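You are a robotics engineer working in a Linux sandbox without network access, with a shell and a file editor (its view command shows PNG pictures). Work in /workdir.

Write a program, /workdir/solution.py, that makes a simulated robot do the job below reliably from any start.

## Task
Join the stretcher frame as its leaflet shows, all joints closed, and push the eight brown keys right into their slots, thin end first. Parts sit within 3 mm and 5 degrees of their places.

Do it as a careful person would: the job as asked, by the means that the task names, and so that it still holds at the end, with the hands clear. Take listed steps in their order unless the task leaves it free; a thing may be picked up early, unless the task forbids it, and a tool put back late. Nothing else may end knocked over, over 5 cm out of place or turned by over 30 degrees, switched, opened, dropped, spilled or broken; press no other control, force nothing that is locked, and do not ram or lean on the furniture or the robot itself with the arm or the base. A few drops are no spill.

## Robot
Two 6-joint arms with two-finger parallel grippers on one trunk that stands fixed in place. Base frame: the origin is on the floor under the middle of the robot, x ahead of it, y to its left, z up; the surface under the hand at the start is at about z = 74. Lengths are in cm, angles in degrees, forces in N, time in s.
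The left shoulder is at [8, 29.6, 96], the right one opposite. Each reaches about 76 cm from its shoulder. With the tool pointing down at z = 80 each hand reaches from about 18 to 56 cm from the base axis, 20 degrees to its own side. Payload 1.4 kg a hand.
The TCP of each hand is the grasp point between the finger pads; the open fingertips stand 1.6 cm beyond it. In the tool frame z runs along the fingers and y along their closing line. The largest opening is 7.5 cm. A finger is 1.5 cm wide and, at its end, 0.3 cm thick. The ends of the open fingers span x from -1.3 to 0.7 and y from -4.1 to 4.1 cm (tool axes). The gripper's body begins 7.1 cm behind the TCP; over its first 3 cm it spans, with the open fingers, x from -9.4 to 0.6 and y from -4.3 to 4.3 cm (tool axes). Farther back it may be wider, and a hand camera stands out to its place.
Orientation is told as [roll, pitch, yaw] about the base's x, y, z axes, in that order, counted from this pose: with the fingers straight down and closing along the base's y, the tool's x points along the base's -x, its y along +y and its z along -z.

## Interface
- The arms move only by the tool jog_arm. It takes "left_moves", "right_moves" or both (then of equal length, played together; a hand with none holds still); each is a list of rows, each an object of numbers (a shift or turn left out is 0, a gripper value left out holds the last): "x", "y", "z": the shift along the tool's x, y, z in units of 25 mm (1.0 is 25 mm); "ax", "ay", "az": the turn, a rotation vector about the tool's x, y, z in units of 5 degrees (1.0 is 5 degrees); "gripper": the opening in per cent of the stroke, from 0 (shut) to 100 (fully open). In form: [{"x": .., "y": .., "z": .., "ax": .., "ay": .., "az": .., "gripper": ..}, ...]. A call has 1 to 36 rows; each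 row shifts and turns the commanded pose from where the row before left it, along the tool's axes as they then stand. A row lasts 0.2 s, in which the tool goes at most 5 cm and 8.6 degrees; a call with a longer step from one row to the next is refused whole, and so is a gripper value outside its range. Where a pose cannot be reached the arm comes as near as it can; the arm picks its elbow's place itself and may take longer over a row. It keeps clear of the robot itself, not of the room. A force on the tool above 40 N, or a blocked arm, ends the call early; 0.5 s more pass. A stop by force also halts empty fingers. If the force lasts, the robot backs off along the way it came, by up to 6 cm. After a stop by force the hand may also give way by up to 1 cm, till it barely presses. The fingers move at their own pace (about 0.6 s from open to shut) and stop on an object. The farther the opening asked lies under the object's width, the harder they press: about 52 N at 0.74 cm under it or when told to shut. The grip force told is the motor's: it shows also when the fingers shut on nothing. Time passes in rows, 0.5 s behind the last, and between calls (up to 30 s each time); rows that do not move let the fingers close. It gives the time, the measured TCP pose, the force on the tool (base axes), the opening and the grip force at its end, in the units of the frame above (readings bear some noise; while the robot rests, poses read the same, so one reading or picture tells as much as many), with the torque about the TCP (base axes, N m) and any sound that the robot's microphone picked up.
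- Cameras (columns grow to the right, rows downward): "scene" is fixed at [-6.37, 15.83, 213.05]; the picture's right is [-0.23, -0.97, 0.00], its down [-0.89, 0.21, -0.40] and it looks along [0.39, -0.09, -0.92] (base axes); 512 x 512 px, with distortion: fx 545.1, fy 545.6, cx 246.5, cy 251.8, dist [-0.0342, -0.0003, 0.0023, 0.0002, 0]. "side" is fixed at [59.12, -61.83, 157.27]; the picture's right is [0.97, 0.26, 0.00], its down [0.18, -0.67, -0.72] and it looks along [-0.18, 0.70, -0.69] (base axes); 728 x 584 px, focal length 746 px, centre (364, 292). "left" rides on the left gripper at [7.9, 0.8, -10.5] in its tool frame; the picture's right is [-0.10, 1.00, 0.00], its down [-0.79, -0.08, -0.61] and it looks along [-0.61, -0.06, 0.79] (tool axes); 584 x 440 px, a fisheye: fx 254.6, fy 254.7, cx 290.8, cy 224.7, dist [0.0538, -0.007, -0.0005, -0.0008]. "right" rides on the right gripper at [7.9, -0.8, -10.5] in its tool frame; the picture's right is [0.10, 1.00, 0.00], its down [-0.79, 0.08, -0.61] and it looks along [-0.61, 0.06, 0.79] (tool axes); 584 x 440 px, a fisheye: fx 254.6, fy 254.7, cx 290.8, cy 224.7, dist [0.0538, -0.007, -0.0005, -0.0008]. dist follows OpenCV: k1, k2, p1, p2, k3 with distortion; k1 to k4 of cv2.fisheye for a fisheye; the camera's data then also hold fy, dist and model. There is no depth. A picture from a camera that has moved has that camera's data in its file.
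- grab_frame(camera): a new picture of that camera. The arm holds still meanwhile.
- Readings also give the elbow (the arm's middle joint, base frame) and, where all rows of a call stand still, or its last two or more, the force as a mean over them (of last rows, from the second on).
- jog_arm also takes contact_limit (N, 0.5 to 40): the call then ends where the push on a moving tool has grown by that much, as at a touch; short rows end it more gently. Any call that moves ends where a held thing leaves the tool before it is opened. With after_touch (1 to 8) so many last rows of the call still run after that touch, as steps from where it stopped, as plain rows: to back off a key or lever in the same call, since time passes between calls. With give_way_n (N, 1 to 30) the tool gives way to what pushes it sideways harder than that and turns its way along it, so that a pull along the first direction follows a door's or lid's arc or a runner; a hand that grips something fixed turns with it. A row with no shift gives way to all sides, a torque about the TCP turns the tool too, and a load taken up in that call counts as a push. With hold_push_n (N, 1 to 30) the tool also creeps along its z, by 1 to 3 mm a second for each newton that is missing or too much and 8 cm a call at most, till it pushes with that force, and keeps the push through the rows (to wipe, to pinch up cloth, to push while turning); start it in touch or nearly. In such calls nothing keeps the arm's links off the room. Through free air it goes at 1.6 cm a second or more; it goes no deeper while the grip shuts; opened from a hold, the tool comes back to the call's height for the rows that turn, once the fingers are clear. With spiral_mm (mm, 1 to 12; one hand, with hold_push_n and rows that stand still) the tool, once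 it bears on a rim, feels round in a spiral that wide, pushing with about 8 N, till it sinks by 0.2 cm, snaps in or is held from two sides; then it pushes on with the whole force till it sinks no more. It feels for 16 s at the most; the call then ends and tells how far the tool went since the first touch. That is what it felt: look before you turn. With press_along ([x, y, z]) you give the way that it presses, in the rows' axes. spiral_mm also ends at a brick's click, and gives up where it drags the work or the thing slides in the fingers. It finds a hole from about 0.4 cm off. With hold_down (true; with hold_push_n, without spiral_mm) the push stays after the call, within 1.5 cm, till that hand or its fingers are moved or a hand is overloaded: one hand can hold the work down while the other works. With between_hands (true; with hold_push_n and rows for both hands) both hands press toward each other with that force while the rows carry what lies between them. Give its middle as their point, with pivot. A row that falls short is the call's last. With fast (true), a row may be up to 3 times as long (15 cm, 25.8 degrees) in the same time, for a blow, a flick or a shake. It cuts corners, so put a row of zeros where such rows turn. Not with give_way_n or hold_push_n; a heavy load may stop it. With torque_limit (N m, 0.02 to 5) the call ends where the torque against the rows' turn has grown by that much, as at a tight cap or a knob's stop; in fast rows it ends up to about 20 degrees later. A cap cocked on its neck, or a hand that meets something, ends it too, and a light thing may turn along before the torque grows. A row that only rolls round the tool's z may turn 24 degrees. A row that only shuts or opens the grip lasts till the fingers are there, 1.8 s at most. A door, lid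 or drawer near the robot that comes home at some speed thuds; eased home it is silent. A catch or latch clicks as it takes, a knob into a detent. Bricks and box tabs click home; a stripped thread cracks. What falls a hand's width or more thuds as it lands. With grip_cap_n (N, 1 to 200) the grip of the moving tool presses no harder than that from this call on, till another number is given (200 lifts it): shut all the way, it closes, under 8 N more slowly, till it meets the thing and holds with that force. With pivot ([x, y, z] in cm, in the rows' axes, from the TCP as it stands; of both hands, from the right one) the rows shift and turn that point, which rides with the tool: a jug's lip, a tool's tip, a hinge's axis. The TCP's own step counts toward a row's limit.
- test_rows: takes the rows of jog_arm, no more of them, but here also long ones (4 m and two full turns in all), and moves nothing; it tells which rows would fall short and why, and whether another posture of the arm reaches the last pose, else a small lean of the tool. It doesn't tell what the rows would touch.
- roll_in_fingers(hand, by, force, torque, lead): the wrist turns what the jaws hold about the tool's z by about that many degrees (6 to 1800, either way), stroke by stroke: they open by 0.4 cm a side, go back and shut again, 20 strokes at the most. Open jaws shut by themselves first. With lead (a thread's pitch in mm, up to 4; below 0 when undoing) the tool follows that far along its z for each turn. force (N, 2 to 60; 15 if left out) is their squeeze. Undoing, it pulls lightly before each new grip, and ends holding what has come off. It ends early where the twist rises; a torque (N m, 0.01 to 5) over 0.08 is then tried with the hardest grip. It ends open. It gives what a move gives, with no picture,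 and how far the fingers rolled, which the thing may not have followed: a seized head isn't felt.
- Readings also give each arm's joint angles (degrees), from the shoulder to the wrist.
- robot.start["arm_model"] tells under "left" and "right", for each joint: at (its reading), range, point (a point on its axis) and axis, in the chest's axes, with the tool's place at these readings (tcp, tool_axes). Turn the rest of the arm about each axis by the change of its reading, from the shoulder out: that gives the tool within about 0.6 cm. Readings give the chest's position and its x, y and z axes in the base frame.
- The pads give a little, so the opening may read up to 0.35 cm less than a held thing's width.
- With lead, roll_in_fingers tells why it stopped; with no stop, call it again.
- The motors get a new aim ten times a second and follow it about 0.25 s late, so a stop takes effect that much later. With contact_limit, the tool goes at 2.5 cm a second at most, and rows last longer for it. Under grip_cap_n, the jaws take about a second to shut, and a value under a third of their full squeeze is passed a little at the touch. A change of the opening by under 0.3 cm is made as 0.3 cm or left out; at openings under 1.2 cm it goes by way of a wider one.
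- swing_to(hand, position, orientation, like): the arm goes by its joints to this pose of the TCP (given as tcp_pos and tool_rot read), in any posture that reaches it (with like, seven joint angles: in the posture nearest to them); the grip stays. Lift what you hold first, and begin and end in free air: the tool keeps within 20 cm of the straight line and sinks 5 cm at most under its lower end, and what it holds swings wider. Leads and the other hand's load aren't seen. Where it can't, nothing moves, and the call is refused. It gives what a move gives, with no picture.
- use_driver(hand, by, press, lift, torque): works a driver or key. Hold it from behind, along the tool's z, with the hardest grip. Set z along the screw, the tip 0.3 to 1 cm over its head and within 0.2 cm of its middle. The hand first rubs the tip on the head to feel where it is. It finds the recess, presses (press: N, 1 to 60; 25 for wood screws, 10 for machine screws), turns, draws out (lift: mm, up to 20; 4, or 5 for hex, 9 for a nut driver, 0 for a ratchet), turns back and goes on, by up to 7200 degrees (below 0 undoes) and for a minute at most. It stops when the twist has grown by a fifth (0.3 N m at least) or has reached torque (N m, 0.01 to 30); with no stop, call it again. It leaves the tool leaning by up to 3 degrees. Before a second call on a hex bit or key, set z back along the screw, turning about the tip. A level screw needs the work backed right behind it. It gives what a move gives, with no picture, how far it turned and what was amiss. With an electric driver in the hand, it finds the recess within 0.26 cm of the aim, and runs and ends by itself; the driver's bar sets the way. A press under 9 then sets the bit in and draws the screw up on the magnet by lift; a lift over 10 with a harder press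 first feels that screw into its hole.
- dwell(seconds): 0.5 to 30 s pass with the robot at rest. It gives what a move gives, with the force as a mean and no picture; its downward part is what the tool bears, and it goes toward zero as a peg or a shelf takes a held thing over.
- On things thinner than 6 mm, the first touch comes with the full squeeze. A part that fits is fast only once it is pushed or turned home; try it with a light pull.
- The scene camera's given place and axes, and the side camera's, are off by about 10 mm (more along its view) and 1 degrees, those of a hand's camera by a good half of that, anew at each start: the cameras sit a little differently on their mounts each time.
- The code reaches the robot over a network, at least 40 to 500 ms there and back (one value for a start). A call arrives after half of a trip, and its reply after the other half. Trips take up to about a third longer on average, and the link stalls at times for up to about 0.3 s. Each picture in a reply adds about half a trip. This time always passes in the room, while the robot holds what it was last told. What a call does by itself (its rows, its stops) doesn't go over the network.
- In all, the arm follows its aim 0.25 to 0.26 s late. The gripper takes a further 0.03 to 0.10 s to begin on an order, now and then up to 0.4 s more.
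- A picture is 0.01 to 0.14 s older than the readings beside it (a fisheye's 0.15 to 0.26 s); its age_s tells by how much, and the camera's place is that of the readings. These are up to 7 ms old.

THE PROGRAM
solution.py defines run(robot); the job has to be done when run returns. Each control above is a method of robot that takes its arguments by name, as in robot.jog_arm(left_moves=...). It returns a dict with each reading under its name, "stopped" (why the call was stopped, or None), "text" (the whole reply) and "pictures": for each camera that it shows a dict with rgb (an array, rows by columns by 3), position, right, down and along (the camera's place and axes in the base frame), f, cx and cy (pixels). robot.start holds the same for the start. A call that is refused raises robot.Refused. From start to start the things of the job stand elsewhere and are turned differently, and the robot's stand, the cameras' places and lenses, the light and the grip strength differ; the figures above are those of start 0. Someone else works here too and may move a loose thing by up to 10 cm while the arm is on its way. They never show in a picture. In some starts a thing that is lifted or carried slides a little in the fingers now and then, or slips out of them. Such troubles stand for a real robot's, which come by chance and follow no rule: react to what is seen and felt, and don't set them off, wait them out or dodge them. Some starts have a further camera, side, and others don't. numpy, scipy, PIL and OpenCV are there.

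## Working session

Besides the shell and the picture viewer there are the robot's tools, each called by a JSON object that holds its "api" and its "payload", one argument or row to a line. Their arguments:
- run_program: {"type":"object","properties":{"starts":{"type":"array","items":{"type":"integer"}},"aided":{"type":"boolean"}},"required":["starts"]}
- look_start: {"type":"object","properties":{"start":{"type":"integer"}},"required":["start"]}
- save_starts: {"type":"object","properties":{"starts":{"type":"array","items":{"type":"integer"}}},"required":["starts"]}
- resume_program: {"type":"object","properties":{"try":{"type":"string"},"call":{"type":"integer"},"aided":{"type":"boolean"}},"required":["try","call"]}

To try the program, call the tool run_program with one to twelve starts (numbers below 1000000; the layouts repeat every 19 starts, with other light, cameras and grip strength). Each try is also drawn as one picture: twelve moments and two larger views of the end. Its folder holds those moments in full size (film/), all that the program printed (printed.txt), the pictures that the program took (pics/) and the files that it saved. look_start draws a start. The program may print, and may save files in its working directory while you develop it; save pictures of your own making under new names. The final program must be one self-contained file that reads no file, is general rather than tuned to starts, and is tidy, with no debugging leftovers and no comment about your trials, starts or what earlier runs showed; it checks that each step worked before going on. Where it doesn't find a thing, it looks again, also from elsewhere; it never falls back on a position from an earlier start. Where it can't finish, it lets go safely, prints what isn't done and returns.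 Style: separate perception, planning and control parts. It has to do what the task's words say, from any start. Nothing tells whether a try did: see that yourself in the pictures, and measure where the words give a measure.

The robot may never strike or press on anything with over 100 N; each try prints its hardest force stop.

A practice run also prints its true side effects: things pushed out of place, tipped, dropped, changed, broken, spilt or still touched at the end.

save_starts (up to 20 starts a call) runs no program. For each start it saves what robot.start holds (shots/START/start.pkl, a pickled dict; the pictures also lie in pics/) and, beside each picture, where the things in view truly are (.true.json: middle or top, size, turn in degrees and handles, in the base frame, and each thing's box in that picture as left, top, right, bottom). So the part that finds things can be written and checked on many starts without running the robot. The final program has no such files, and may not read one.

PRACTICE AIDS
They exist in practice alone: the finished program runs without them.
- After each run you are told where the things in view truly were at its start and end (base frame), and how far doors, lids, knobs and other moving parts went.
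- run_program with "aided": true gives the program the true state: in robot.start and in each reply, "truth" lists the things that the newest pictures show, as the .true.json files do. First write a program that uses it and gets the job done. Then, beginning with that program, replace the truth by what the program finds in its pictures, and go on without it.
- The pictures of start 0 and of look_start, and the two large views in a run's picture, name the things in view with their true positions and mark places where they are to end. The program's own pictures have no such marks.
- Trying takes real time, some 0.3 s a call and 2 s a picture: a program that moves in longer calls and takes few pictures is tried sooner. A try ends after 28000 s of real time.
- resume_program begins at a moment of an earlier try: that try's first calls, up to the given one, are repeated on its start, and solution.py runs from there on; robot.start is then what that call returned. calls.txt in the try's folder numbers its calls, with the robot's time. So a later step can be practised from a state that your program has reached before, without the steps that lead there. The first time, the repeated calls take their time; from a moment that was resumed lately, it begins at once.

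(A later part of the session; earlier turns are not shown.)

```bash
cd /workdir && cat src/30_edges.py src/35_search.py
```

```text
# ======================================================================================
# Perception: fitting shapes to the edges in a picture
# ======================================================================================

# How bright and how red each material looks, on a rough scale.
LOOK_BRIGHT = np.array([0.0, 0.5, -0.4, -0.4, -1.6, -1.6, 0.0])
LOOK_RED = np.array([-1.0, 0.4, 0.3, 1.0, 0.5, 0.0, 0.0])
GAMMA = 1.4        # brings pixel values near to the scale on which the lens blurs


class Body:
    """A shape at a pose."""

    def __init__(self, shape, where, rides=False, traced=True):
        self.shape, self.pose = shape, where
        self.rides = rides          # the pose is told in the camera's frame
        self.traced = traced        # False: it only hides other things
        self.shown = self.matched = 0

    @property
    def share(self):
        """How much of its outline was found in the last picture."""
        return self.matched / max(self.shown, 1)


class View:
    """One picture with its lens and the pose that the camera is believed to have."""

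    def __init__(self, picture):
        self.rgb = np.asarray(picture["rgb"], np.float32)
        self.focal = np.array([picture["f"], picture.get("fy", picture["f"])], float)
        self.centre = np.array([picture["cx"], picture["cy"]], float)
        self.dist = np.array(picture.get("dist", np.zeros(5)), float)
        self.fisheye = picture.get("model") == "fisheye"
        axes = np.stack([picture["right"], picture["down"], picture["along"]], 1)
        self.pose = pose(picture["position"], Rotation.from_matrix(axes).as_matrix())
        self.seen = []
        lit = cv2.blur(self.rgb.max(2), (5, 5)) > 9
        self.usable = cv2.erode(cv2.morphologyEx(lit.astype(np.uint8), cv2.MORPH_CLOSE, np.ones((15, 15))),
                                np.ones((13, 13)), borderValue=0) > 0

    def pixels(self, local):
        """Picture points of points in the camera's frame."""
        x, y, z = np.moveaxis(local, -1, 0)
        k = self.dist
        if self.fisheye:
            r = np.hypot(x, y) + 1e-9
            t = np.minimum(np.arctan2(r, z), 1.7)
            t2 = t * t
            scale = t * (1 + t2 * (k[0] + t2 * (k[1] + t2 * (k[2] + t2 * k[3])))) / r
            u, v = x * scale, y * scale
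        else:
            z = np.maximum(z, 1e-3)
            x, y = np.clip(x / z, -1.2, 1.2), np.clip(y / z, -1.2, 1.2)
            r2 = x * x + y * y
            scale = 1 + r2 * (k[0] + r2 * (k[1] + r2 * k[4]))
            u = x * scale + 2 * k[2] * x * y + k[3] * (r2 + 2 * x * x)
            v = y * scale + 2 * k[3] * x * y + k[2] * (r2 + 2 * y * y)
        return np.stack([u, v], -1) * self.focal + self.centre

    def project(self, points):
        return self.pixels(apply(inverse(self.pose), points))

    def inside(self, pixels):
        rows, columns = self.usable.shape
        u = np.clip(np.rint(pixels[..., 0]).astype(int), 0, columns - 1)
        v = np.clip(np.rint(pixels[..., 1]).astype(int), 0, rows - 1)
        return self.usable[v, u]

    def local(self, body):
        return body.pose if body.rides else inverse(self.pose) @ body.pose


def sample(image, pixels):
    """Values of an image at an array of picture points."""
    grid = pixels.reshape(pixels.shape[0], -1, 2).astype(np.float32)
    values = cv2.remap(image, grid, None, cv2.INTER_LINEAR, borderMode=cv2.BORDER_REPLICATE)
    return values.reshape(pixels.shape[:-1] + image.shape[2:])


def cast(view, bodies, rays):
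    """For unit rays in the camera's frame: the distance, body and look of what each one meets."""
    distance = np.full(len(rays), np.inf)
    owner = np.full(len(rays), -1)
    look = np.full(len(rays), BENCH)
    up = view.pose[2, :3]
    for index, body in enumerate(bodies):
        shape, place = body.shape, view.local(body)
        corners = apply(place, shape.corners.reshape(-1, 3))
        middle = corners.mean(0)
        radius = np.linalg.norm(corners - middle, axis=1).max()
        near = np.flatnonzero(np.linalg.norm(np.cross(rays, middle), axis=1) < radius)
        if not len(near):
            continue
        normal = shape.normal @ place[:3, :3].T
        slope = np.einsum("bfk,nk->nbf", normal, rays[near])
        reach = (shape.offset + normal @ place[:3, 3]) / np.where(np.abs(slope) < 1e-9, 1e-9, slope)
        entries = np.where(slope < 0, reach, -np.inf)
        enter, leave = entries.max(2), np.where(slope < 0, np.inf, reach).min(2)
        enter = np.where((enter < leave) & (enter > 0), enter, np.inf)
        block = enter.argmin(1)
        rows = np.arange(len(near))
        first = enter[rows, block]
        material = shape.material[block]
        upright = normal[block, entries[rows, block].argmax(1)] @ up < 0.5
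        material = np.where((material == WOOD) & upright, WOOD_SIDE, material)
        closer = first < distance[near]
        hit = near[closer]
        distance[hit], owner[hit], look[hit] = first[closer], index, material[closer]
    return distance, owner, look


class Outline:
    """The points on edges of the bodies that should show in a view, with the looks on both sides."""

    def __init__(self, view, bodies, pitch=4.0):
        found = []
        for index, body in enumerate(bodies):
            if not body.traced:
                continue
            shape, place = body.shape, view.local(body)
            points = apply(place, shape.points)
            tangents = shape.tangents @ place[:3, :3].T
            facing = (np.einsum("nsk,nk->ns", shape.sides @ place[:3, :3].T, points) < 0).any(1)
            pixels = view.pixels(points)
            along = view.pixels(points + shape.spacing * tangents) - pixels
            every = 2 ** np.clip(np.rint(np.log2(pitch / (np.linalg.norm(along, axis=1) + 1e-6))), 0, 6)
            keep = np.flatnonzero(facing & view.inside(pixels) & ((shape.rank + every // 2) % every == 0))
            found.append((np.full(len(keep), index), keep, points[keep], tangents[keep], along[keep]))
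        body, number, points, tangents, along = (np.concatenate(column) for column in zip(*found))
        depth = np.linalg.norm(points, axis=1)
        across = unit(np.cross(points, tangents)) * (depth / view.focal[0])[:, None]
        normals = unit(along[:, ::-1] * (1, -1))
        normals *= np.sign(((view.pixels(points + across) - view.pixels(points)) * normals).sum(1))[:, None]
        offsets = np.array([-0.3, 0.3, -2.0, 2.0])[:, None, None]
        distance, owner, look = (a.reshape(4, -1) for a in
                                 cast(view, bodies, unit(points + offsets * across).reshape(-1, 3)))
        own = ((owner[:2] == body) & (np.abs(distance[:2] - depth) < 0.02 * depth)).any(0)
        covered = (distance[:2] < 0.98 * depth).any(0) | ((distance[2:] < 0.98 * depth) & (owner[2:] != body)).any(0)
        bright = LOOK_BRIGHT[look[1]] - LOOK_BRIGHT[look[0]]
        red = LOOK_RED[look[1]] - LOOK_RED[look[0]]
        on_bench = (look[:2] == BENCH).any(0) & ~(look[:2] == FINGER).any(0)
        keep = own & ~covered & (look[0] != look[1]) & ~(look == UNKNOWN).any(0)
        self.body, self.number, self.normals = body[keep], number[keep], normals[keep]
        self.looks = look[:2, keep]
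        self.clean = (look[:2] == look[2:]).all(0)[keep]
        self.signature = unit(np.stack([np.where(on_bench, 0.25, 1.0) * bright, red], 1))[keep]

    def points(self, view, bodies):
        """The outline in the camera's frame, at the present poses."""
        out = np.zeros((len(self.body), 3))
        for index in np.unique(self.body):
            mine = self.body == index
            out[mine] = apply(view.local(bodies[index]), bodies[index].shape.points[self.number[mine]])
        return out


def trace(view, outline, pixels, reach):
    """Looks along each normal for the expected step in colour; gives its offset and whether it is there."""
    offsets = np.arange(-reach - 3.0, reach + 3.01, 0.5)
    along = outline.normals[:, ::-1] * (1, -1)
    grid = (pixels[:, None, None] + offsets[None, :, None, None] * outline.normals[:, None, None]
            + np.array([-1.5, -0.5, 0.5, 1.5])[None, None, :, None] * along[:, None, None])
    colour = sample(view.rgb, grid).mean(2)
    logs = np.log(colour + 10)
    bright, red = logs[..., :2].mean(2), 3.5 * (logs[..., 0] - logs[..., 1])
    signal = outline.signature[:, :1] * bright + outline.signature[:, 1:] * red
    step = (signal[:, 6:] + signal[:, 5:-1] - signal[:, 1:-5] - signal[:, :-6])[:, 3:-3] / 2
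    middle = offsets[6:-6]
    peak = np.ones_like(step, bool)
    peak[:, 1:] &= step[:, 1:] >= step[:, :-1]
    peak[:, :-1] &= step[:, :-1] >= step[:, 1:]
    merit = np.sqrt(np.maximum(step, 0)) * peak * (1 - 0.5 * (middle / reach) ** 2)
    best = merit.argmax(1)
    rows = np.arange(len(best))
    found = (step[rows, best] > 0.13) & (best > 0) & (best < len(middle) - 1)
    window = colour[rows[:, None], best[:, None] + 6 + np.arange(-4, 5)] ** GAMMA
    mix = np.stack([window[..., :2].mean(2), 3.0 * (window[..., 0] - window[..., 1])], 2)
    rise = np.einsum("nsk,nk->ns", np.diff(mix, axis=1), mix[:, -1] - mix[:, 0])
    rise = np.maximum(rise - 0.3 * rise.max(1, keepdims=True), 0)
    fine = rise @ (0.5 * np.arange(-3.5, 4)) / (rise.sum(1) + 1e-9)
    return middle[best] + fine, found


def fit(view, bodies, free=(), covariance=None, reaches=(8, 5, 3, 2), start=None):
    """Moves the free things (the view or bodies) until the outlines lie on the picture's edges.

    covariance tells how far they may stray from start, their poses as first believed. Each body is
    told how many of its outline points should show and how many matched. Gives the new covariance
    and the outline.
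    """
    start = start or [thing.pose.copy() for thing in free]
    prior = np.linalg.inv(covariance) if free else np.zeros((0, 0))
    normal = prior
    for reach in reaches:
        outline = Outline(view, bodies, 4.0 if reach < 5 else 7.0)
        if len(outline.body) < 4:
            error, found = np.zeros(len(outline.body)), np.zeros(len(outline.body), bool)
            break
        points = outline.points(view, bodies)
        pixels = view.pixels(points)
        offset, found = trace(view, outline, pixels, reach)
        target = pixels + offset[:, None] * outline.normals
        riding = np.array([body.rides for body in bodies])[outline.body]
        for scale in (0.6 * reach, 0.35 * reach, 0.2 * reach):
            error = ((target - pixels) * outline.normals).sum(1)
            if not free:
                break
            slope = np.stack([((view.pixels(points + 0.01 * e) - pixels) * outline.normals).sum(1) * 100
                              for e in np.eye(3)], 1)
            jacobian = np.zeros((len(points), len(prior)))
            for k, thing in enumerate(free):
                if thing is view:
                    mine, origin, sign, axes = ~riding, 0.0, -1, view.pose[:3, :3]
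                else:
                    mine, origin, sign = outline.body == bodies.index(thing), view.local(thing)[:3, 3], 1
                    axes = np.eye(3) if thing.rides else view.pose[:3, :3]
                jacobian[mine, 6 * k:6 * k + 3] = sign * slope[mine] @ axes.T
                jacobian[mine, 6 * k + 3:6 * k + 6] = sign * np.radians(
                    np.cross(points[mine] - origin, slope[mine]) @ axes.T)
            weight = found * np.where(outline.clean, 1.0, 0.4) / (1 + (error / max(scale, 0.5)) ** 2) ** 2
            weight /= max(0.8, 0.3 * reach) ** 2
            drift = np.concatenate([difference(thing.pose, p) for thing, p in zip(free, start)])
            normal = prior + jacobian.T @ (weight[:, None] * jacobian)
            step = np.linalg.solve(normal, jacobian.T @ (weight * error) - prior @ drift)
            for k, thing in enumerate(free):
                thing.pose = nudged(thing.pose, step[6 * k:6 * k + 6])
            points = outline.points(view, bodies)
            pixels = view.pixels(points)
        outline.target, outline.found = target, found
    good = found & (np.abs(error) < 1.0)
    for index, body in enumerate(bodies):
        if body.traced:
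            body.shown, body.matched = int((outline.body == index).sum()), int(good[outline.body == index].sum())
    outline.error, outline.good = error, good
    return np.linalg.inv(normal), outline


def ramp(values, low, high):
    return np.clip((values - low) / (high - low), 0, 1)


class Colours:
    """Maps of how much each pixel looks like bench, pale wood or a brown key, judged against the bench's hue.

    Where a pixel glares, it is too bright for its hue to tell.
    """

    def __init__(self, view):
        smooth = cv2.GaussianBlur(view.rgb, (0, 0), 0.8)
        logs = np.log(smooth + 5)
        red, yellow = logs[..., 0] - logs[..., 1], logs[..., 1] - logs[..., 2]
        green = (red < -0.03) & (yellow > 0) & (smooth[..., 1] > 70) & view.usable
        counts, edges = np.histogram(red[green], np.arange(-0.35, 0, 0.02))
        green &= np.abs(red - edges[counts.argmax()] - 0.01) < 0.04
        if not green.any():
            green = view.usable
        red, yellow, bright = (image - np.median(image[green]) for image in (red, yellow, logs[..., 1]))
        lit = (ramp(smooth.max(2), 25, 50) * view.usable).astype(np.float32)
        self.bench = lit * ramp(-np.abs(red + 0.02), -0.13, -0.07) * ramp(yellow, -0.12, -0.06)
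        self.wood = lit * ramp(red, 0.05, 0.12) * ramp(yellow + 0.1 * ramp(bright, 0.1, 0.25), -0.06, 0.02)
        self.key = lit * ramp(red - 0.6 * yellow, 0.17, 0.24) * ramp(-bright, 0.0, 0.2) * (red < 0.6)
        self.glare = ramp(smooth[..., :2].min(2), 240, 250)


def align(view, bodies, group, spread, pivot):
    """Searches widely for the motion of a group of bodies that makes their outline part wood from bench.

    The group is shifted, and turned about the pivot, within the spread. Gives the motion as a pose.
    """
    outline = Outline(view, bodies, 8.0)
    pairs = np.sort(outline.looks, axis=0)
    use = (pairs[0] == BENCH) & (pairs[1] <= BROWN) & np.array([b in group for b in bodies])[outline.body]
    if use.sum() < 12:
        return np.eye(4)
    points = apply(view.pose, outline.points(view, bodies)[use])
    inward = outline.normals[use] * np.where(outline.looks[0, use] == BENCH, 1, -1)[:, None]
    contrast = view.colours.wood - view.colours.bench
    random = np.random.default_rng(0)
    spread = np.maximum(spread, 1e-4)
    steps, width = np.zeros((1, 6)), spread.copy()
    for count, blur in ((1200, 7), (500, 6), (400, 5), (300, 4), (300, 3), (300, 2.5), (200, 2), (200, 2)):
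        blur = blur if view.fisheye else max(blur / 2, 1.5)
        image = cv2.GaussianBlur(contrast, (0, 0), blur)
        drawn = steps[random.integers(len(steps), size=count)] + random.normal(size=(count, 6)) * width
        steps = np.vstack([steps, drawn])
        turns = Rotation.from_rotvec(-steps[:, 3:], degrees=True).as_matrix()
        pixels = view.project((points - pivot) @ turns + pivot + steps[:, None, :3])
        score = (sample(image, pixels + blur * inward) - sample(image, pixels - blur * inward)).mean(1)
        steps = steps[np.argsort(0.003 * ((steps / spread) ** 2).sum(1) - score)[:12]]
        width = width * 0.6
    return pose(pivot + steps[0, :3], rot(steps[0, 3:])) @ pose(-pivot)


# ======================================================================================
# Perception: finding parts anywhere in a picture, and telling them apart
# ======================================================================================


def silhouette(view, bodies):
    """The pixels that these bodies cover."""
    mask = np.zeros(view.usable.shape, np.uint8)
    for body in bodies:
        place = view.local(body)
        for corners in body.shape.corners:
            steps = np.linspace(0, 1, 9)[:, None, None]
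            points = apply(place, corners[:4] + steps * (corners[4:] - corners[:4]))
            for piece in zip(points, points[1:]):
                piece = np.vstack(piece)
                piece = piece[piece[:, 2] > 0.5]
                if len(piece) > 2:
                    cv2.fillConvexPoly(mask, cv2.convexHull(np.rint(view.pixels(piece)).astype(np.int32)), 1)
    return mask


def overhead(view, image, xs, ys, z):
    """An image as it lies on a level grid; rows follow x and columns y."""
    points = np.stack(np.broadcast_arrays(xs[:, None], ys[None], z), -1)
    return sample(image.astype(np.float32), view.project(points))


def disc(radius):
    size = 2 * int(round(radius)) + 1
    return cv2.getStructuringElement(cv2.MORPH_ELLIPSE, (size, size))


@functools.cache
def stencil(shape, yaw, step):
    """Weights that are positive on a shape's footprint and negative on a ring around it."""
    corners = apply(flat(0, 0, 0, yaw), shape.corners)[..., 1::-1] / step
    half = int(np.abs(corners).max()) + 5
    inside = np.zeros((2 * half + 1,) * 2, np.uint8)
    for block in corners:
        cv2.fillConvexPoly(inside, cv2.convexHull(np.rint(16 * (block + half)).astype(np.int32)), 1, shift=4)
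    ring, core = cv2.dilate(inside, disc(3)) - inside, cv2.erode(inside, disc(1))
    return (core / core.sum() - ring / ring.sum()).astype(np.float32)


def search(view, shape, height, others, centre, radius):
    """Yields rough level poses of a shape at this height whose footprint has the right colour, the best first.

    Only the square of this radius about the centre is searched; others are the bodies that are accounted for.
    """
    length, width = 2 * shape.half[:2]
    step = 0.16 if shape is KEY else 0.33
    xs, ys = (np.arange(c - radius - length / 2, c + radius + length / 2, step) for c in centre[:2])
    if shape is KEY:
        image, others = view.colours.key, [body for body in others if body.shape.material[0] != WOOD]
    else:
        image = cv2.morphologyEx(view.colours.wood, cv2.MORPH_CLOSE, disc(4 if view.fisheye else 1))
    hidden = np.maximum(silhouette(view, others), ~view.usable)
    levels = height + 0.8 * shape.corners[0, :2, 2]
    column = np.min([overhead(view, np.maximum(image, hidden), xs, ys, z) for z in levels], 0)
    unknown = np.min([overhead(view, hidden, xs, ys, z) for z in levels], 0)
    evidence = column * (2 - unknown) - 1
    yaws = np.arange(0, 180, 2 if shape.kind is LONG else 6)
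    scores = np.array([cv2.filter2D(evidence, -1, stencil(shape, yaw, step)) for yaw in yaws])
    best, cells = scores.max(0), np.stack(np.broadcast_arrays(xs[:, None], ys, height), -1)
    while best.max() > 1.1:
        i, j = np.unravel_index(best.argmax(), best.shape)
        found = flat(*cells[i, j], yaws[scores[:, i, j].argmax()])
        near = np.abs(apply(inverse(found), cells))
        best[(near[..., 0] < 0.7 * length) & (near[..., 1] < 0.9 * width)] = 0
        yield found


def snapped(view, shape, where, others, spread=(0.6, 0.6, 0.002, 0.02, 0.02, 4.0)):
    """A body of this shape, moved from a rough pose onto the picture's edges; merit tells how well it fits."""
    body, axes = Body(shape, where), both(where[:3, :3])
    scenery = [Body(other.shape, other.pose, other.rides, traced=False) for other in others]
    _, outline = fit(view, [body] + scenery, [body], axes @ spread_of(*spread) @ axes.T,
                     (12, 8, 5, 3, 2) if view.fisheye else (4, 3, 2, 2))
    body.merit = float(np.mean(outline.good / (1 + (outline.error / 0.4) ** 2))) if body.shown else 0.0
    return body


def best_fit(view, shapes, where, others):
    """Like snapped, for the best of several shapes; a bar is taken to lie on its side only if that is plain."""
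    bodies = [snapped(view, shape, level(where, rest_height(shape)) if shape.kind in ROLLED else where, others)
              for shape in shapes]
    return max(bodies, key=lambda body: body.merit - 0.08 * (body.shape is not body.shape.kind))


def surface(view, body, points):
    """Where points on a body's surface lie in the picture, and whether each is in plain sight."""
    local = apply(view.local(body), points.reshape(-1, 3))
    distance, _, _ = cast(view, view.bodies, unit(local))
    pixels = view.pixels(local)
    seen = view.inside(pixels) & (np.abs(distance - np.linalg.norm(local, axis=1)) < 0.15)
    return pixels.reshape(points.shape[:-1] + (2,)), seen.reshape(points.shape[:-1])


def absent(view, body):
    """Whether the place where a body's top should show has plainly not its colour."""
    pixels, seen = surface(view, body, lattice(np.linspace(-0.9, 0.9, 16), (-0.2, 0.2), [1]) * body.shape.core)
    colours = view.colours
    colour = sample(colours.key if body.shape is KEY else np.maximum(colours.wood, colours.glare), pixels)
    return seen.sum() >= 8 and colour[seen].mean() < 0.6


def hole_cue(view, body):
    """Evidence that a bar's holes are in the face that its pose names (above 0) or in the opposite one.

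    A face that looks blank counts for little, since a hole seen from above shows its lit floor.
    """
    evidence = 0.0
    patch = lattice((0.0, -1.9, 1.9), [0], np.linspace(-0.4, 0.4, 5)).reshape(3, 5, 3)
    for side in (1, -1):
        for centre in body.shape.holes[np.abs(body.shape.holes[:, 0]) < CORNER_AT - 1]:
            pixels, seen = surface(view, body, centre * (1, side, 1) + patch)
            if seen.all() and norm(pixels[0, -1] - pixels[0, 0]) > 3:
                bright = np.log(sample(view.rgb, pixels)[..., :2].mean(2) + 5)
                evidence += side * np.clip(((bright[1:].min(0) - bright[0]).max() - 0.12) / 0.2, -0.1, 1)
    return evidence


def holes_on_top(view, bar):
    """Whether a bar that lies on its side has its holes up."""
    return hole_cue(view, Body(bar.shape.kind, bar.pose @ pose(matrix=rot((90, 0, 0))))) > 0.4


def stamp_cue(view, body):
    """How much darker and bluer than elsewhere the most inked stretch of a long bar's top is."""
    across = np.linspace(-1.2, 1.2, 13)
    points = lattice(np.arange(-18, 18.1, 0.2), across, [BAR_HEIGHT / 2]).reshape(-1, len(across), 3)
    pixels, seen = surface(view, body, points)
    seen = seen.all(1) & (np.linalg.norm(pixels[:, -1] - pixels[:, 0], axis=1) > 5)
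    if seen.sum() < 60:
        return 0.0
    logs = np.log(sample(view.rgb, pixels[seen]) + 5)
    contrast = logs[:, 3:-3] - logs[:, [0, 1, -2, -1]].mean(1, keepdims=True)
    contrast -= np.median(contrast, 0)
    ink = np.minimum(-contrast[..., 0], contrast[..., 2] - contrast[..., 0]).mean(1)
    return np.convolve(ink, np.ones(25) / 25, "valid").max()
```

```bash
cd /workdir && cat src/40_world.py
```

```text
# ======================================================================================
# Perception: one Kalman filter over the arms' errors, the fixed camera and the parts
# ======================================================================================


class Thing(Body):
    """A part that the filter follows. While it rides in a hand (holder) or in a bar (host), grip is its pose there."""

    def __init__(self, shape, state):
        super().__init__(shape, None)
        self.state = state
        self.lost = True
        self.holder = self.host = self.grip = None
        self.facing = 0.0       # evidence that its holes face the way that its pose says
        self.narrow = 0.0       # evidence that it is the brace
        self.stamp = 0.0        # evidence that it bears the stamp
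        self.tumbled = False    # it may have rolled over since it was last in a hand
        self.driven = False     # it is a key that the jaws have felt to be home

    @property
    def base(self):
        """The frame that it rides in, if any."""
        return self.holder.tool if self.holder else self.host.pose if self.host else None


class HandModel:
    """Where a tool truly is, as a linear function of unknown joint offsets, sag, play and mounting errors."""

    SPREAD = np.concatenate([[0.8, 0.8, 0.8, 1.6, 1.6, 1.6],      # joint offsets
                             [0.05, 0.06, 0.3, 0.3],              # sag under gravity
                             [0.04] * 6,                          # play
                             [0.15, 0.15, 0.15, 0.3, 0.3, 0.3],   # tool
                             [1.0, 1.0, 0.3, 0.2, 0.2, 0.9],      # arm's base
                             [0.06, 0.06],                        # link lengths
                             [0.05, 0.05, 0.04, 0.1, 0.1, 0.1]])  # what changes from place to place

    def __init__(self, kinematics):
        self.kinematics = kinematics
        self.values = np.zeros(len(self.SPREAD))
        self.values[10:16] = -0.06
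        self.play = np.zeros(6)
        self.joints = self.reading = self.state = None
        self.mount = self.lens = None
        self.opening = 7.5

    def follow(self, joints):
        """Notes on which side of its play each joint lies."""
        if self.joints is not None:
            self.play = np.clip(self.play + (joints - self.joints) / 0.1, -1, 1)
        self.joints = joints

    def effects(self, reading, joints):
        _, axes, points = self.kinematics.forward(joints)
        tcp, matrix = reading[:3, 3], reading[:3, :3]
        turns = np.vstack([np.radians(np.cross(axes, tcp - points).T), axes.T])
        loads = (((points[1] + points[2]) / 2, 1.3, 1), ((points[2] + points[3]) / 2, 1.0, 2),
                 (points[4], 0.6, 3), (apply(reading, (-4, 0, -10)), 1.0, 5))
        torque = [sum(mass * axes[j] @ np.cross(centre - points[j], -0.0981 * UP)
                      for centre, mass, last in loads if j <= last) for j in range(1, 5)]
        links = np.vstack([unit(np.diff(points[1:4], axis=0)).T, np.zeros((3, 2))])
        return np.hstack([turns, turns[:, 1:5] * torque, turns * self.play, both(matrix),
                          lever(tcp - points[0]), links, np.eye(6)])

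    @property
    def tool(self):
        return nudged(self.reading, self.effects(self.reading, self.joints) @ self.values)

    def tool_at(self, joints):
        reading = self.kinematics.forward(joints)[0]
        return nudged(reading, self.effects(reading, joints) @ self.values)

    def reading_for(self, tool):
        """The reading at which the tool will truly have this pose."""
        reading = tool
        for _ in range(3):
            joints = self.kinematics.solve(reading)
            joints[2] = max(joints[2], 20.0)
            reading = nudged(tool, -self.effects(reading, joints) @ self.values)
        return reading

    def joints_for(self, tools):
        """About the joint angles that will be read at these true poses."""
        base = self.kinematics.base
        stand = nudged(pose(base), self.values[22:28]) @ pose(-base)
        mount = nudged(pose(), self.values[16:22])
        return self.kinematics.solve(inverse(stand) @ tools @ inverse(mount)) - self.values[:6]

    def margins(self, tools):
        return self.kinematics.margin(self.joints_for(tools))

    def bulk(self):
        """Rough shapes of the whole arm, to know what it hides from other cameras."""
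        _, _, points = self.kinematics.forward(self.joints)
        tool = self.tool
        bodies = [Body(gripper_shape(round(self.opening, 1), 0.3), tool, traced=False),
                  Body(WRIST_SHAPE, tool, traced=False)]
        for a, b in zip(points[1:3], points[2:4]):
            x = unit(b - a)
            y = unit(np.cross(UP, x))
            bodies.append(Body(LINK_SHAPE, pose((a + b) / 2, np.stack([x, y, np.cross(x, y)], 1)), traced=False))
        return bodies


WRIST_SHAPE = Shape([(box(-11, 2, -6, 6, -28, -12) + box(0, 10, -2.5, 2.5, -16, -8.5), UNKNOWN)], 5.0)
LINK_SHAPE = Shape([(box(-17, 17, -4.5, 4.5, -5, 5), UNKNOWN)], 5.0)


class World:
    """What is believed about the arms and the parts, with one joint covariance."""

    def __init__(self, start):
        self.covariance = np.zeros((0, 0))
        chest = pose(start["chest position"], Rotation.from_matrix(np.array(start["chest axes"]).T).as_matrix())
        self.hands = {name: HandModel(Kinematics(start["arm_model"][name], chest)) for name in HANDS}
        for hand in self.hands.values():
            hand.state = self.extend(spread_of(*hand.SPREAD))
        self.scene_pose = View(start["pictures"]["scene"]).pose
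        self.scene_state = self.extend(spread_of(0.8, 0.8, 1.3, 0.7, 0.7, 0.7))
        self.all = [Thing(shape, self.extend(np.zeros((6, 6))))
                    for shape in [RACK] + [LONG] * 2 + [SHORT] * 3 + [KEY] * 8]
        self.rack, self.longs, self.pieces, self.keys = self.all[0], self.all[1:3], self.all[3:6], self.all[6:]
        self.joined = []        # the parts that are in the frame
        self.read(start)
        for name in HANDS:
            self.calibrate_mount(name, start["pictures"][name])

    @property
    def things(self):
        return [thing for thing in self.all if not thing.lost and not (thing.host and thing.host.lost)]

    def extend(self, block):
        old, new = len(self.covariance), len(block)
        self.covariance = np.pad(self.covariance, (0, new))
        self.covariance[old:, old:] = block
        return slice(old, old + new)

    def read(self, readings):
        """Takes in the readings after a move."""
        for name, hand in self.hands.items():
            turn = Rotation.from_euler("xyz", readings[name + "_tool_rot"], degrees=True).as_matrix()
            reading = pose(readings[name + "_tcp_pos"], turn @ TOOL_DOWN)
            if hand.reading is not None:
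                step = difference(reading, hand.reading)
                kept = np.exp(-norm(step[:3]) / 8 - norm(step[3:]) / 25)
                local = slice(hand.state.stop - 6, hand.state.stop)
                hand.values[-6:] *= kept
                self.covariance[local] *= kept
                self.covariance[:, local] *= kept
                self.covariance[local, local] += (1 - kept ** 2) * spread_of(*hand.SPREAD[-6:])
            joints = hand.kinematics.solve(reading)
            if joints[2] < 22:
                joints = np.array(readings[name + "_joint angles"])[hand.kinematics.used]
            hand.reading, hand.opening = reading, readings[name + "_grip_width"]
            hand.follow(joints)
        self.carry()

    def carry(self):
        for thing in self.things:
            if thing.grip is not None:
                thing.pose = thing.base @ thing.grip

    def shift(self, things, step):
        for thing in things:
            thing.pose = shifted(thing.pose, step)
        self.carry()

    def through_hand(self, hand, point):
        """How the state moves a frame that rides on a tool."""
        rows = np.zeros((6, len(self.covariance)))
        rows[:, hand.state] = lever(point - hand.tool[:3, 3]) @ hand.effects(hand.reading, hand.joints)
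        return rows

    def through_base(self, thing):
        """How the state moves a thing by moving what it rides in."""
        if thing.holder:
            return self.through_hand(thing.holder, thing.pose[:3, 3])
        return lever(thing.pose[:3, 3] - thing.host.pose[:3, 3]) @ self.dependence(thing.host)

    def dependence(self, thing):
        """How the state moves a thing."""
        if thing.grip is None:
            return np.eye(len(self.covariance))[thing.state]
        rows = self.through_base(thing)
        rows[:, thing.state] = both(thing.base[:3, :3])
        return rows

    def deviation(self, thing):
        rows = self.dependence(thing)
        return np.sqrt(np.diag(rows @ self.covariance @ rows.T))

    def restate(self, thing, rows):
        change = np.eye(len(self.covariance))
        change[thing.state] = rows
        self.covariance = change @ self.covariance @ change.T

    def attach(self, thing, hand=None, bar=None):
        """From now on the thing moves with the hand, or with the bar."""
        rows = self.dependence(thing)
        thing.holder, thing.host = hand, bar
        self.restate(thing, both(thing.base[:3, :3].T) @ (rows - self.through_base(thing)))
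        thing.grip = inverse(thing.base) @ thing.pose

    def seat(self, thing, spread):
        """The pads have closed on a thing: they centre it between them and turn it parallel to them."""
        grip = thing.grip
        middle = apply(grip, apply(inverse(grip), (0, 0, 1)) * (1, 0, 0))
        turn = np.degrees(np.cross(grip[:3, 1], (0, np.sign(grip[1, 1]), 0)))
        thing.grip = pose(middle * (1, 0, 1), rot(turn)) @ pose(-middle) @ grip
        self.carry()
        self.loosen([thing], spread + np.abs(np.r_[middle * (0, 0.3, 0), 0.3 * turn]), thing.holder.tool)

    def detach(self, thing):
        self.restate(thing, self.dependence(thing))
        thing.holder = thing.host = thing.grip = None

    def lose(self, thing):
        thing.tumbled |= thing.holder is not None and thing.shape is not KEY
        self.detach(thing)
        thing.lost = True

    def tie(self, key, bar, where, spread):
        """A key is known to have this pose by its place in a bar."""
        self.put(key, where, np.zeros(6))
        key.host, key.grip = bar, inverse(bar.pose) @ where
        self.loosen([key], spread, where)

    def loosen(self, things, spread, frame=None):
        """The things may have moved together by this spread, told in a frame (else about their middle)."""
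        if frame is None:
            frame = pose(np.mean([t.pose[:3, 3] for t in things], 0))
        effect = np.zeros((len(self.covariance), 6))
        for thing in things:
            axes = np.eye(3) if thing.grip is None else thing.base[:3, :3].T
            effect[thing.state] = both(axes) @ lever(thing.pose[:3, 3] - frame[:3, 3]) @ both(frame[:3, :3])
        self.covariance += effect @ spread_of(*spread) @ effect.T

    def put(self, thing, where, spread):
        """Forgets what was known of a loose thing's pose and takes this one."""
        self.covariance[thing.state] = self.covariance[:, thing.state] = 0
        self.covariance[thing.state, thing.state] = spread_of(*spread)
        thing.holder = thing.host = thing.grip = None
        thing.pose, thing.lost, thing.driven = where, False, False
        self.carry()

    def correct(self, step):
        for hand in self.hands.values():
            hand.values += step[hand.state]
        self.scene_pose = nudged(self.scene_pose, step[self.scene_state])
        for thing in self.things:
            if thing.grip is None:
                thing.pose = nudged(thing.pose, step[thing.state])
            else:
                thing.grip = nudged(thing.grip, step[thing.state])
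        self.carry()

    def measure(self, rows, surprise, spread):
        """Takes in a direct measurement: rows times the state's error is surprise."""
        gain = self.covariance @ rows.T @ np.linalg.inv(rows @ self.covariance @ rows.T + spread_of(*spread))
        self.covariance = self.covariance - gain @ rows @ self.covariance
        self.correct(gain @ surprise)

    def rest(self, things, height):
        """These things lie level at this height."""
        for thing in things:
            surprise = difference(level(thing.pose, height), thing.pose)[2:5]
            self.measure(self.dependence(thing)[2:5], surprise, (0.005, 0.05, 0.05))

    def calibrate_mount(self, name, picture):
        """Finds how the hand's camera sits on the tool from the outline of the fingers."""
        hand, view = self.hands[name], View(picture)
        fingers = Body(gripper_shape(round(hand.opening, 1)), inverse(view.pose) @ hand.reading, rides=True)
        fit(view, [fingers], [fingers], spread_of(0.5, 0.5, 0.7, 0.3, 0.3, 0.3), (25, 15, 8, 4, 2, 2))
        hand.mount, hand.lens = inverse(fingers.pose), view

    def view_of(self, camera, picture):
        """The picture as a view, with the bodies that hide things from it."""
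        view = View(picture)
        view.hand, view.colours = self.hands.get(camera), Colours(view)
        view.covers = [body for name, hand in self.hands.items() if name != camera for body in hand.bulk()]
        if view.hand:
            fingers = gripper_shape(round(view.hand.opening, 1), 0.05)
            view.covers.append(Body(fingers, inverse(view.hand.mount), rides=True, traced=False))
        self.update(view)
        return view

    def update(self, view):
        """Gives a view its camera's pose, how the state moves that, and the bodies, all as now believed."""
        self.carry()
        if view.hand:
            view.pose = view.hand.tool @ view.hand.mount
            view.rows = self.through_hand(view.hand, view.pose[:3, 3])
        else:
            view.pose, view.rows = self.scene_pose, np.eye(len(self.covariance))[self.scene_state]
        view.bodies = self.things + view.covers

    def first_guess(self, view):
        """The camera's pose, searched for widely if it is only roughly known against the things."""
        loose = [thing for thing in self.things if not (thing.host or thing).holder]
        pivot = view.hand.tool[:3, 3] if view.hand else view.pose[:3, 3]
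        sways = []
        for thing in loose:
            rows = (lever(pivot - view.pose[:3, 3]) @ view.rows
                    - lever(pivot - thing.pose[:3, 3]) @ self.dependence(thing))
            sways.append(np.sqrt(np.diag(rows @ self.covariance @ rows.T)))
        sway = np.min(sways, 0) if sways else np.zeros(6)
        if not view.hand or sway.max() < 0.5:
            return view.pose
        return inverse(align(view, view.bodies, loose, 1.3 * sway, pivot)) @ view.pose

    def observe(self, view, things, wary=True):
        """Takes in what a view shows of these things. Gives those that should show but don't fit."""
        self.update(view)
        believed = {thing: thing.pose for thing in [view] + self.things}
        guess = view.pose = self.first_guess(view)
        for thing in self.things:
            thing.traced = thing in things
        counts = np.bincount(Outline(view, view.bodies).body, minlength=len(view.bodies)) if things else ()
        seen = [thing for thing, count in zip(self.things, counts) if count >= 6]
        misfits, eased = [], []
        while seen:
            for thing in self.things:
                thing.traced = thing in seen
            view.pose, free = guess, [view] + seen
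            rows = np.vstack([view.rows] + [self.dependence(thing) for thing in seen])
            noise = np.array((0.012, 0.012, 0.008, 0.08, 0.08, 0.08)) * (1 if view.hand else 4)
            prior = rows @ self.covariance @ rows.T + spread_of(*[0.01] * 3, *[0.03] * 3, *np.tile(noise, len(seen)))
            after, view.outline = fit(view, view.bodies, free, prior, (12, 8, 5, 3, 2) if view.hand else (5, 3, 2, 2),
                                      [believed[thing] for thing in free])
            step = np.concatenate([difference(thing.pose, believed[thing]) for thing in free])
            for thing in seen:
                thing.pose = believed[thing]
            poor = [thing for thing in seen if thing.share < self.least_share(view, thing, wary)]
            moved = self.most_moved(seen, prior, step)
            if poor:
                misfits += poor
                seen = [thing for thing in seen if thing not in poor]
            elif moved and moved not in eased:
                eased.append(moved)
                self.unsettle(moved)
            else:
                gain = self.covariance @ rows.T @ np.linalg.inv(prior)
                self.covariance = self.covariance - gain @ (prior - after) @ gain.T
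                self.covariance = (self.covariance + self.covariance.T) / 2
                self.correct(gain @ step)
                break
        view.seen += seen
        self.update(view)
        return misfits

    def unsettle(self, thing):
        """A thing may have moved in the ways that are open to it."""
        if thing.holder:
            self.loosen([thing], (0.4, 0.04, 0.4, 0.4, 3, 3 if thing.shape is KEY else 0.4), thing.holder.tool)
        elif thing.host:
            self.loosen([thing], (0.4, 0.1, 0.02, 0.3, 1, 3), thing.pose)
        else:
            self.loosen([thing], (0.5, 0.5, 0, 0, 0, 4))

    @staticmethod
    def least_share(view, thing, wary):
        """How much of a thing's outline must be found for the fit to count; a bar that has slid still fits in part."""
        if not view.hand:
            return 0.35
        return 0.75 if wary and thing.holder and thing.shape is not KEY else 0.55

    @staticmethod
    def most_moved(things, prior, step):
        """The thing, if any, whose own motion explains a surprise far beyond what the prior allows."""
        weights = np.linalg.inv(prior)
        pull, gains = weights @ step, []
        for k, thing in enumerate(things, 1):
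            own = 6 * k + (np.arange(6) if thing.holder else np.array([0, 1, 5]))
            gains.append(pull[own] @ np.linalg.solve(weights[np.ix_(own, own)], pull[own]))
        return things[int(np.argmax(gains))] if max(gains) > 40 else None
```

```bash
cd /workdir && cat src/45_eyes.py
```

```text
# ======================================================================================
# Perception: the bench's free area, and keeping every part in sight
# ======================================================================================

CELL = 0.25
MAP_X, MAP_Y = np.arange(5, 100, CELL), np.arange(-70, 80, CELL)
SURE_HEIGHT, TALLEST = 79.5, 93.0       # an unknown thing is taken to reach the first, and may reach the second
KEY_HEIGHTS = KEY_THICK / 2 + np.array([TABLE_Z + RACK_TOP, TABLE_Z, BAR_TOP, TABLE_Z + RACK_PLATE])


def cells_of(points):
    """Index of the map's cells under points."""
    return tuple(np.clip(((points[..., k] - axis[0]) / CELL + 0.5).astype(np.int32), 0, len(axis) - 1)
                 for k, axis in enumerate((MAP_X, MAP_Y)))


class Terrain:
    """Where the bench is bare, and how high the things that aren't the job's may reach, from a scene picture."""

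    def __init__(self, view, things):
        bare = self.bare_pixels(view, things)
        self.top = np.full((len(MAP_X), len(MAP_Y)), TALLEST, np.float32)
        for z in (90, 87, 84, 82, SURE_HEIGHT, TABLE_Z):
            self.top[overhead(view, bare, MAP_X, MAP_Y, z) > 0.5] = z
        green = overhead(view, view.colours.bench, MAP_X, MAP_Y, TABLE_Z) > 0.5
        green = cv2.morphologyEx(green.astype(np.uint8), cv2.MORPH_OPEN, disc(2))
        columns = green.sum(0) * CELL > 15
        ys, starts = MAP_Y[columns], MAP_X[green.argmax(0)[columns]]
        lines = lattice(np.arange(10, 45, 0.2), np.linspace(-0.06, 0.06, 25))
        votes = np.exp(-((lines[:, :1] + lines[:, 1:] * ys - starts) / 0.3) ** 2).sum(1)
        front, slope = lines[votes.argmax()]
        inward = MAP_X[:, None] - front - slope * MAP_Y
        self.bench = (self.top == TABLE_Z) & (inward > 0) & (MAP_Y > ys.min()) & (MAP_Y < ys.max())
        self.top[inward < 1.5] = TABLE_Z

    @staticmethod
    def bare_pixels(view, things):
        """The pixels that show the bench or a known part. A shiny thing's wall mirrors the bench, but dimly."""
        bench, light = view.colours.bench, view.rgb[..., 1]
        known = cv2.dilate(silhouette(view, things), disc(3)) > 0
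        bare = cv2.morphologyEx(((bench > 0.5) | known).astype(np.uint8), cv2.MORPH_CLOSE, disc(3))
        dim = light * cv2.GaussianBlur(bench, (0, 0), 15) < 0.85 * cv2.GaussianBlur(bench * light, (0, 0), 15)
        bare[dim & ~known & (cv2.erode(bare, disc(7)) == 0)] = 0
        bare = cv2.morphologyEx(bare, cv2.MORPH_CLOSE, disc(2))
        return cv2.morphologyEx(bare, cv2.MORPH_OPEN, disc(3)) * view.usable


class Eyes:
    """Takes pictures, keeps the world up to date with them and finds parts that are not where they were."""

    def __init__(self, robot):
        self.robot, self.world = robot, World(robot.start)
        self.terrain = None

    def look(self, camera):
        world = self.world
        view = world.view_of(camera, self.robot.grab_frame(camera=camera)["pictures"][camera])
        misfits = world.observe(view, world.things)
        if self.regroup(view, view.seen + misfits):
            view.seen = []
            misfits = world.observe(view, world.things)
        found = [thing for thing in misfits if self.follow(view, thing)]
        found += self.find_lost(view)
        if found:
            world.observe(view, found, wary=False)
        self.tell_apart(view)
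        return view

    def survey(self):
        """Looks at the whole bench from the fixed camera."""
        view = self.look("scene")
        if self.terrain is None or not any(thing.lost for thing in self.world.all):
            self.terrain = Terrain(view, self.world.things)

    def regroup(self, view, shown):
        """Where the joined bars fit badly, tries whether they have been pushed as a whole; tells whether they have."""
        world = self.world
        bars = [bar for bar in world.joined if bar.shape is not KEY and not (bar.holder or bar.lost)]
        if not view.hand or not any(bar.shown > 40 and bar.share < 0.72 for bar in bars if bar in shown):
            return False
        scenery = [Body(body.shape, body.pose, body.rides, traced=False) for body in view.bodies if body not in world.joined]

        def fitted(motion):
            bodies = [Body(bar.shape, motion @ bar.pose) for bar in bars]
            fit(view, bodies + scenery, bodies, spread_of(*(0.3, 0.3, 0.002, 0.02, 0.02, 1.5) * len(bars)))
            return sum(body.matched for body in bodies) / max(sum(body.shown for body in bodies), 1)

        group = [Body(bar.shape, bar.pose) for bar in bars]
        middle = np.mean([bar.pose[:3, 3] for bar in bars], 0)
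        motion = align(view, group + scenery, group, np.array((2.5, 2.5, 0, 0, 0, 4)), middle)
        if fitted(motion) < fitted(np.eye(4)) + 0.1:
            return False
        for bar in bars:
            bar.pose = motion @ bar.pose
            world.loosen([bar], (0.3, 0.3, 0, 0, 0, 1.5))
        world.loosen(bars, (0.5, 0.5, 0, 0, 0, 2))
        return True

    def follow(self, view, thing):
        """Tries for a thing that doesn't fit its place whether it lies close by; it is lost if it is plainly gone."""
        if thing.holder:
            return self.follow_load(view, thing)
        if thing.shown < 15 or not (view.hand or absent(view, thing)):
            return False
        shapes = [thing.shape.kind, ROLLED[thing.shape.kind]] if thing.tumbled else [thing.shape]
        body = best_fit(view, shapes, thing.pose, [body for body in view.bodies if body is not thing])
        if view.hand and body.share > 0.7 and body.matched >= 15:
            self.world.unsettle(thing)
            if not thing.host:
                thing.shape, thing.pose = body.shape, body.pose
            return True
        if thing.shape is not RACK and not thing.driven and absent(view, thing):
            self.world.lose(thing)
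            self.world.update(view)
        return False

    def follow_load(self, view, thing):
        """Finds a part that has slid or tipped in the fingers."""
        tool, others = thing.holder.tool, [body for body in view.bodies if body is not thing]
        tip = 15 if thing.shape is KEY else 5
        slips = lattice([0], [0], (0, 0.5) if thing.shape is KEY else (0, 0.7, 1.4, 2.1), [0], (0, tip, -tip), [0])
        bodies = [snapped(view, thing.shape, tool @ nudged(pose(), slip) @ thing.grip, others,
                          (0.8, 0.03, 0.4, 0.3, tip / 2, 0.3)) for slip in slips]
        body = max(bodies, key=lambda body: body.merit + 0.2 * (body is bodies[0]))
        if body.share > 0.7:
            thing.grip = inverse(tool) @ body.pose
            self.world.carry()
        self.world.unsettle(thing)
        return True

    def find_lost(self, view):
        """Searches a picture for the lost things: near their last place, or all over the bench."""
        found = []
        for group in ([self.world.rack], self.world.longs, self.world.pieces, self.world.keys):
            lost = [thing for thing in group if thing.lost]
            if not lost:
                continue
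            if group is self.world.keys and not self.world.rack.lost and all(key.pose is None for key in lost):
                centre, radius = self.world.rack.pose[:3, 3], 12
            elif view.hand:
                centre, radius = apply(view.pose, (0, 0, view.pose[2, 3] - TABLE_Z)), 22
            else:
                centre, radius = np.array([52.0, 8.0]), 50
            for body in sorted(self.sightings(view, lost, centre, radius), key=lambda b: -b.merit):
                if lost and self.may_lie(body.shape, body.pose):
                    thing = min(lost, key=lambda t: 0 if t.pose is None else norm(t.pose[:2, 3] - body.pose[:2, 3]))
                    self.adopt(view, thing, body)
                    found.append(thing)
                    lost.remove(thing)
        return found

    def sightings(self, view, lost, centre, radius):
        """Yields the bodies like the lost things that a picture shows beside those that are accounted for."""
        shape = lost[0].shape.kind
        shapes = [SHORT, BRACE] if shape in (SHORT, BRACE) else [shape]
        shapes += [ROLLED[thing.shape.kind] for thing in lost if thing.tumbled]
        for thing in lost:
            if view.hand and thing in self.world.joined and shape is not KEY:
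                body = snapped(view, thing.shape, thing.pose, view.bodies)
                if body.share > 0.7 and body.matched >= 40:
                    yield body
        for height in KEY_HEIGHTS if shape is KEY else [rest_height(shape)]:
            for rough in itertools.islice(search(view, shapes[0], height, view.bodies, centre, radius), 14):
                if not self.may_lie(shape, rough):
                    continue
                body = max((best_fit(view, shapes, rough @ flat(0, 0, 0, end), view.bodies)
                            for end in ((0, 180) if shape is KEY else (0,))), key=lambda body: body.merit)
                if body.merit > (0.5 if view.hand else 0.25 if shape is RACK else 0.4) and body.matched >= 8:
                    yield body

    def stray(self, view, centre):
        """The rough pose of the unknown brown patch nearest to a point: a key that leans or stands on its edge."""
        step, height = 0.1, TABLE_Z + 0.9
        xs, ys = centre[:2, None] + np.arange(-11, 11, step)
        cells = lattice(xs, ys, [height])
        known = silhouette(view, [Body(RAILS, body.pose) if body.shape is RACK else body for body in view.bodies])
        brown = view.colours.key * (cv2.dilate(known, disc(2)) == 0) * view.usable
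        brown = (overhead(view, brown, xs, ys, height) > 0.5) & self.terrain.bench[cells_of(cells)].reshape(len(xs), -1)
        count, labels = cv2.connectedComponents(cv2.morphologyEx(brown.astype(np.uint8), cv2.MORPH_OPEN, disc(1)))
        options = []
        for patch in (cells[labels.ravel() == k] for k in range(1, count)):
            axis = np.linalg.eigh(np.cov(patch[:, :2].T))[1][:, 1]
            if len(patch) * step ** 2 > 1.0 and np.ptp(patch[:, :2] @ axis) < 3 * KEY_HALF:
                options.append(flat(*patch.mean(0), np.degrees(np.arctan2(axis[1], axis[0]))))
        return min(options, key=lambda where: norm(where[:3, 3] - centre), default=None)

    def may_lie(self, shape, where):
        """Whether there is room for a thing at this pose and, for a key, something for it to lie on."""
        spine = apply(where, lattice(np.linspace(-0.7, 0.7, 9) * shape.half[0], [0], [0]))
        support = TABLE_Z
        for other in self.world.things:
            local = np.abs(apply(inverse(other.pose), spine))
            over = (local[:, :2] < other.shape.core[:2]).all(1) & (other.holder is None)
            if over.any() and (shape is not KEY or other.shape is KEY):
                return False
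            if over[4]:
                on_rail = abs(local[4, 1] - RAIL_AT) < RAIL_WIDTH / 2
                support = TABLE_Z + (RACK_TOP if on_rail else RACK_PLATE) if other.shape is RACK else BAR_TOP
        if shape is not KEY:
            return True
        ring = cells_of(apply(where, lattice((-2.5, 0, 2.5), (-2, 2), [0])))
        if support == TABLE_Z and (self.terrain is None or self.terrain.bench[ring].mean() < 0.8):
            return False
        return abs(where[2, 3] - KEY_THICK / 2 - support) < 0.1

    def adopt(self, view, thing, body):
        """Takes a body that was found in a picture for a lost thing."""
        where = body.pose
        if thing.pose is not None and thing.shape is not KEY and where[:3, 0] @ thing.pose[:3, 0] < 0:
            where = where @ flat(0, 0, 0, 180)
        rough = 3.0 if thing.pose is None else 1.5
        fallen = thing.shape is KEY and thing.pose is not None and where[2, 3] > TABLE_Z + KEY_THICK
        askew = (0.3, 4, 4) if fallen else (0.003, 0.02, 0.02)
        if thing.pose is None:
            thing.shape = body.shape
        elif thing.tumbled:
            thing.shape = thing.shape.kind if body.shape is body.shape.kind else ROLLED[thing.shape.kind]
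            where = level(where, rest_height(thing.shape))
        self.world.put(thing, where, (rough, rough, *askew, 6))
        thing.facing = min(thing.facing, 1.0)
        self.world.update(view)

    def tell_apart(self, view):
        """Gathers evidence on which bar is stamped, which piece is the brace and where the holes face."""
        world = self.world
        seen = [thing for thing in view.seen if not (thing.holder or thing.lost or thing.tumbled)]
        for bar in set(seen) & set(world.longs):
            bar.stamp = max(bar.stamp, stamp_cue(view, bar))
        if not self.brace_known() and all(piece.shape is piece.shape.kind for piece in world.pieces):
            for piece in set(seen) & set(world.pieces):
                others = [body for body in view.bodies if body is not piece]
                brace, short = (snapped(view, shape, piece.pose, others) for shape in (BRACE, SHORT))
                piece.narrow += (brace.merit - short.merit) * min(short.shown / 100, 1)
            for piece in world.pieces:
                shape = BRACE if piece is max(world.pieces, key=lambda p: p.narrow) else SHORT
                if shape is not piece.shape and not piece.lost:
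                    world.loosen([piece], (0.3, 0.3, 0, 0, 0, 1))
                piece.shape = shape
        for bar in seen:
            if view.hand and bar.shape in (LONG, SHORT):
                bar.facing = min(bar.facing + hole_cue(view, bar), 8.0)
                if bar.facing < 0 and not any(key.host is bar for key in world.keys):
                    bar.pose, bar.facing = bar.pose @ flat(0, 0, 0, 180), -bar.facing

    def brace_known(self):
        second, first = sorted(piece.narrow for piece in self.world.pieces)[1:]
        return first - second > 0.8

    def stamp_known(self):
        other, stamped = sorted(bar.stamp for bar in self.world.longs)
        return stamped > 0.025 and stamped > 2 * other
```

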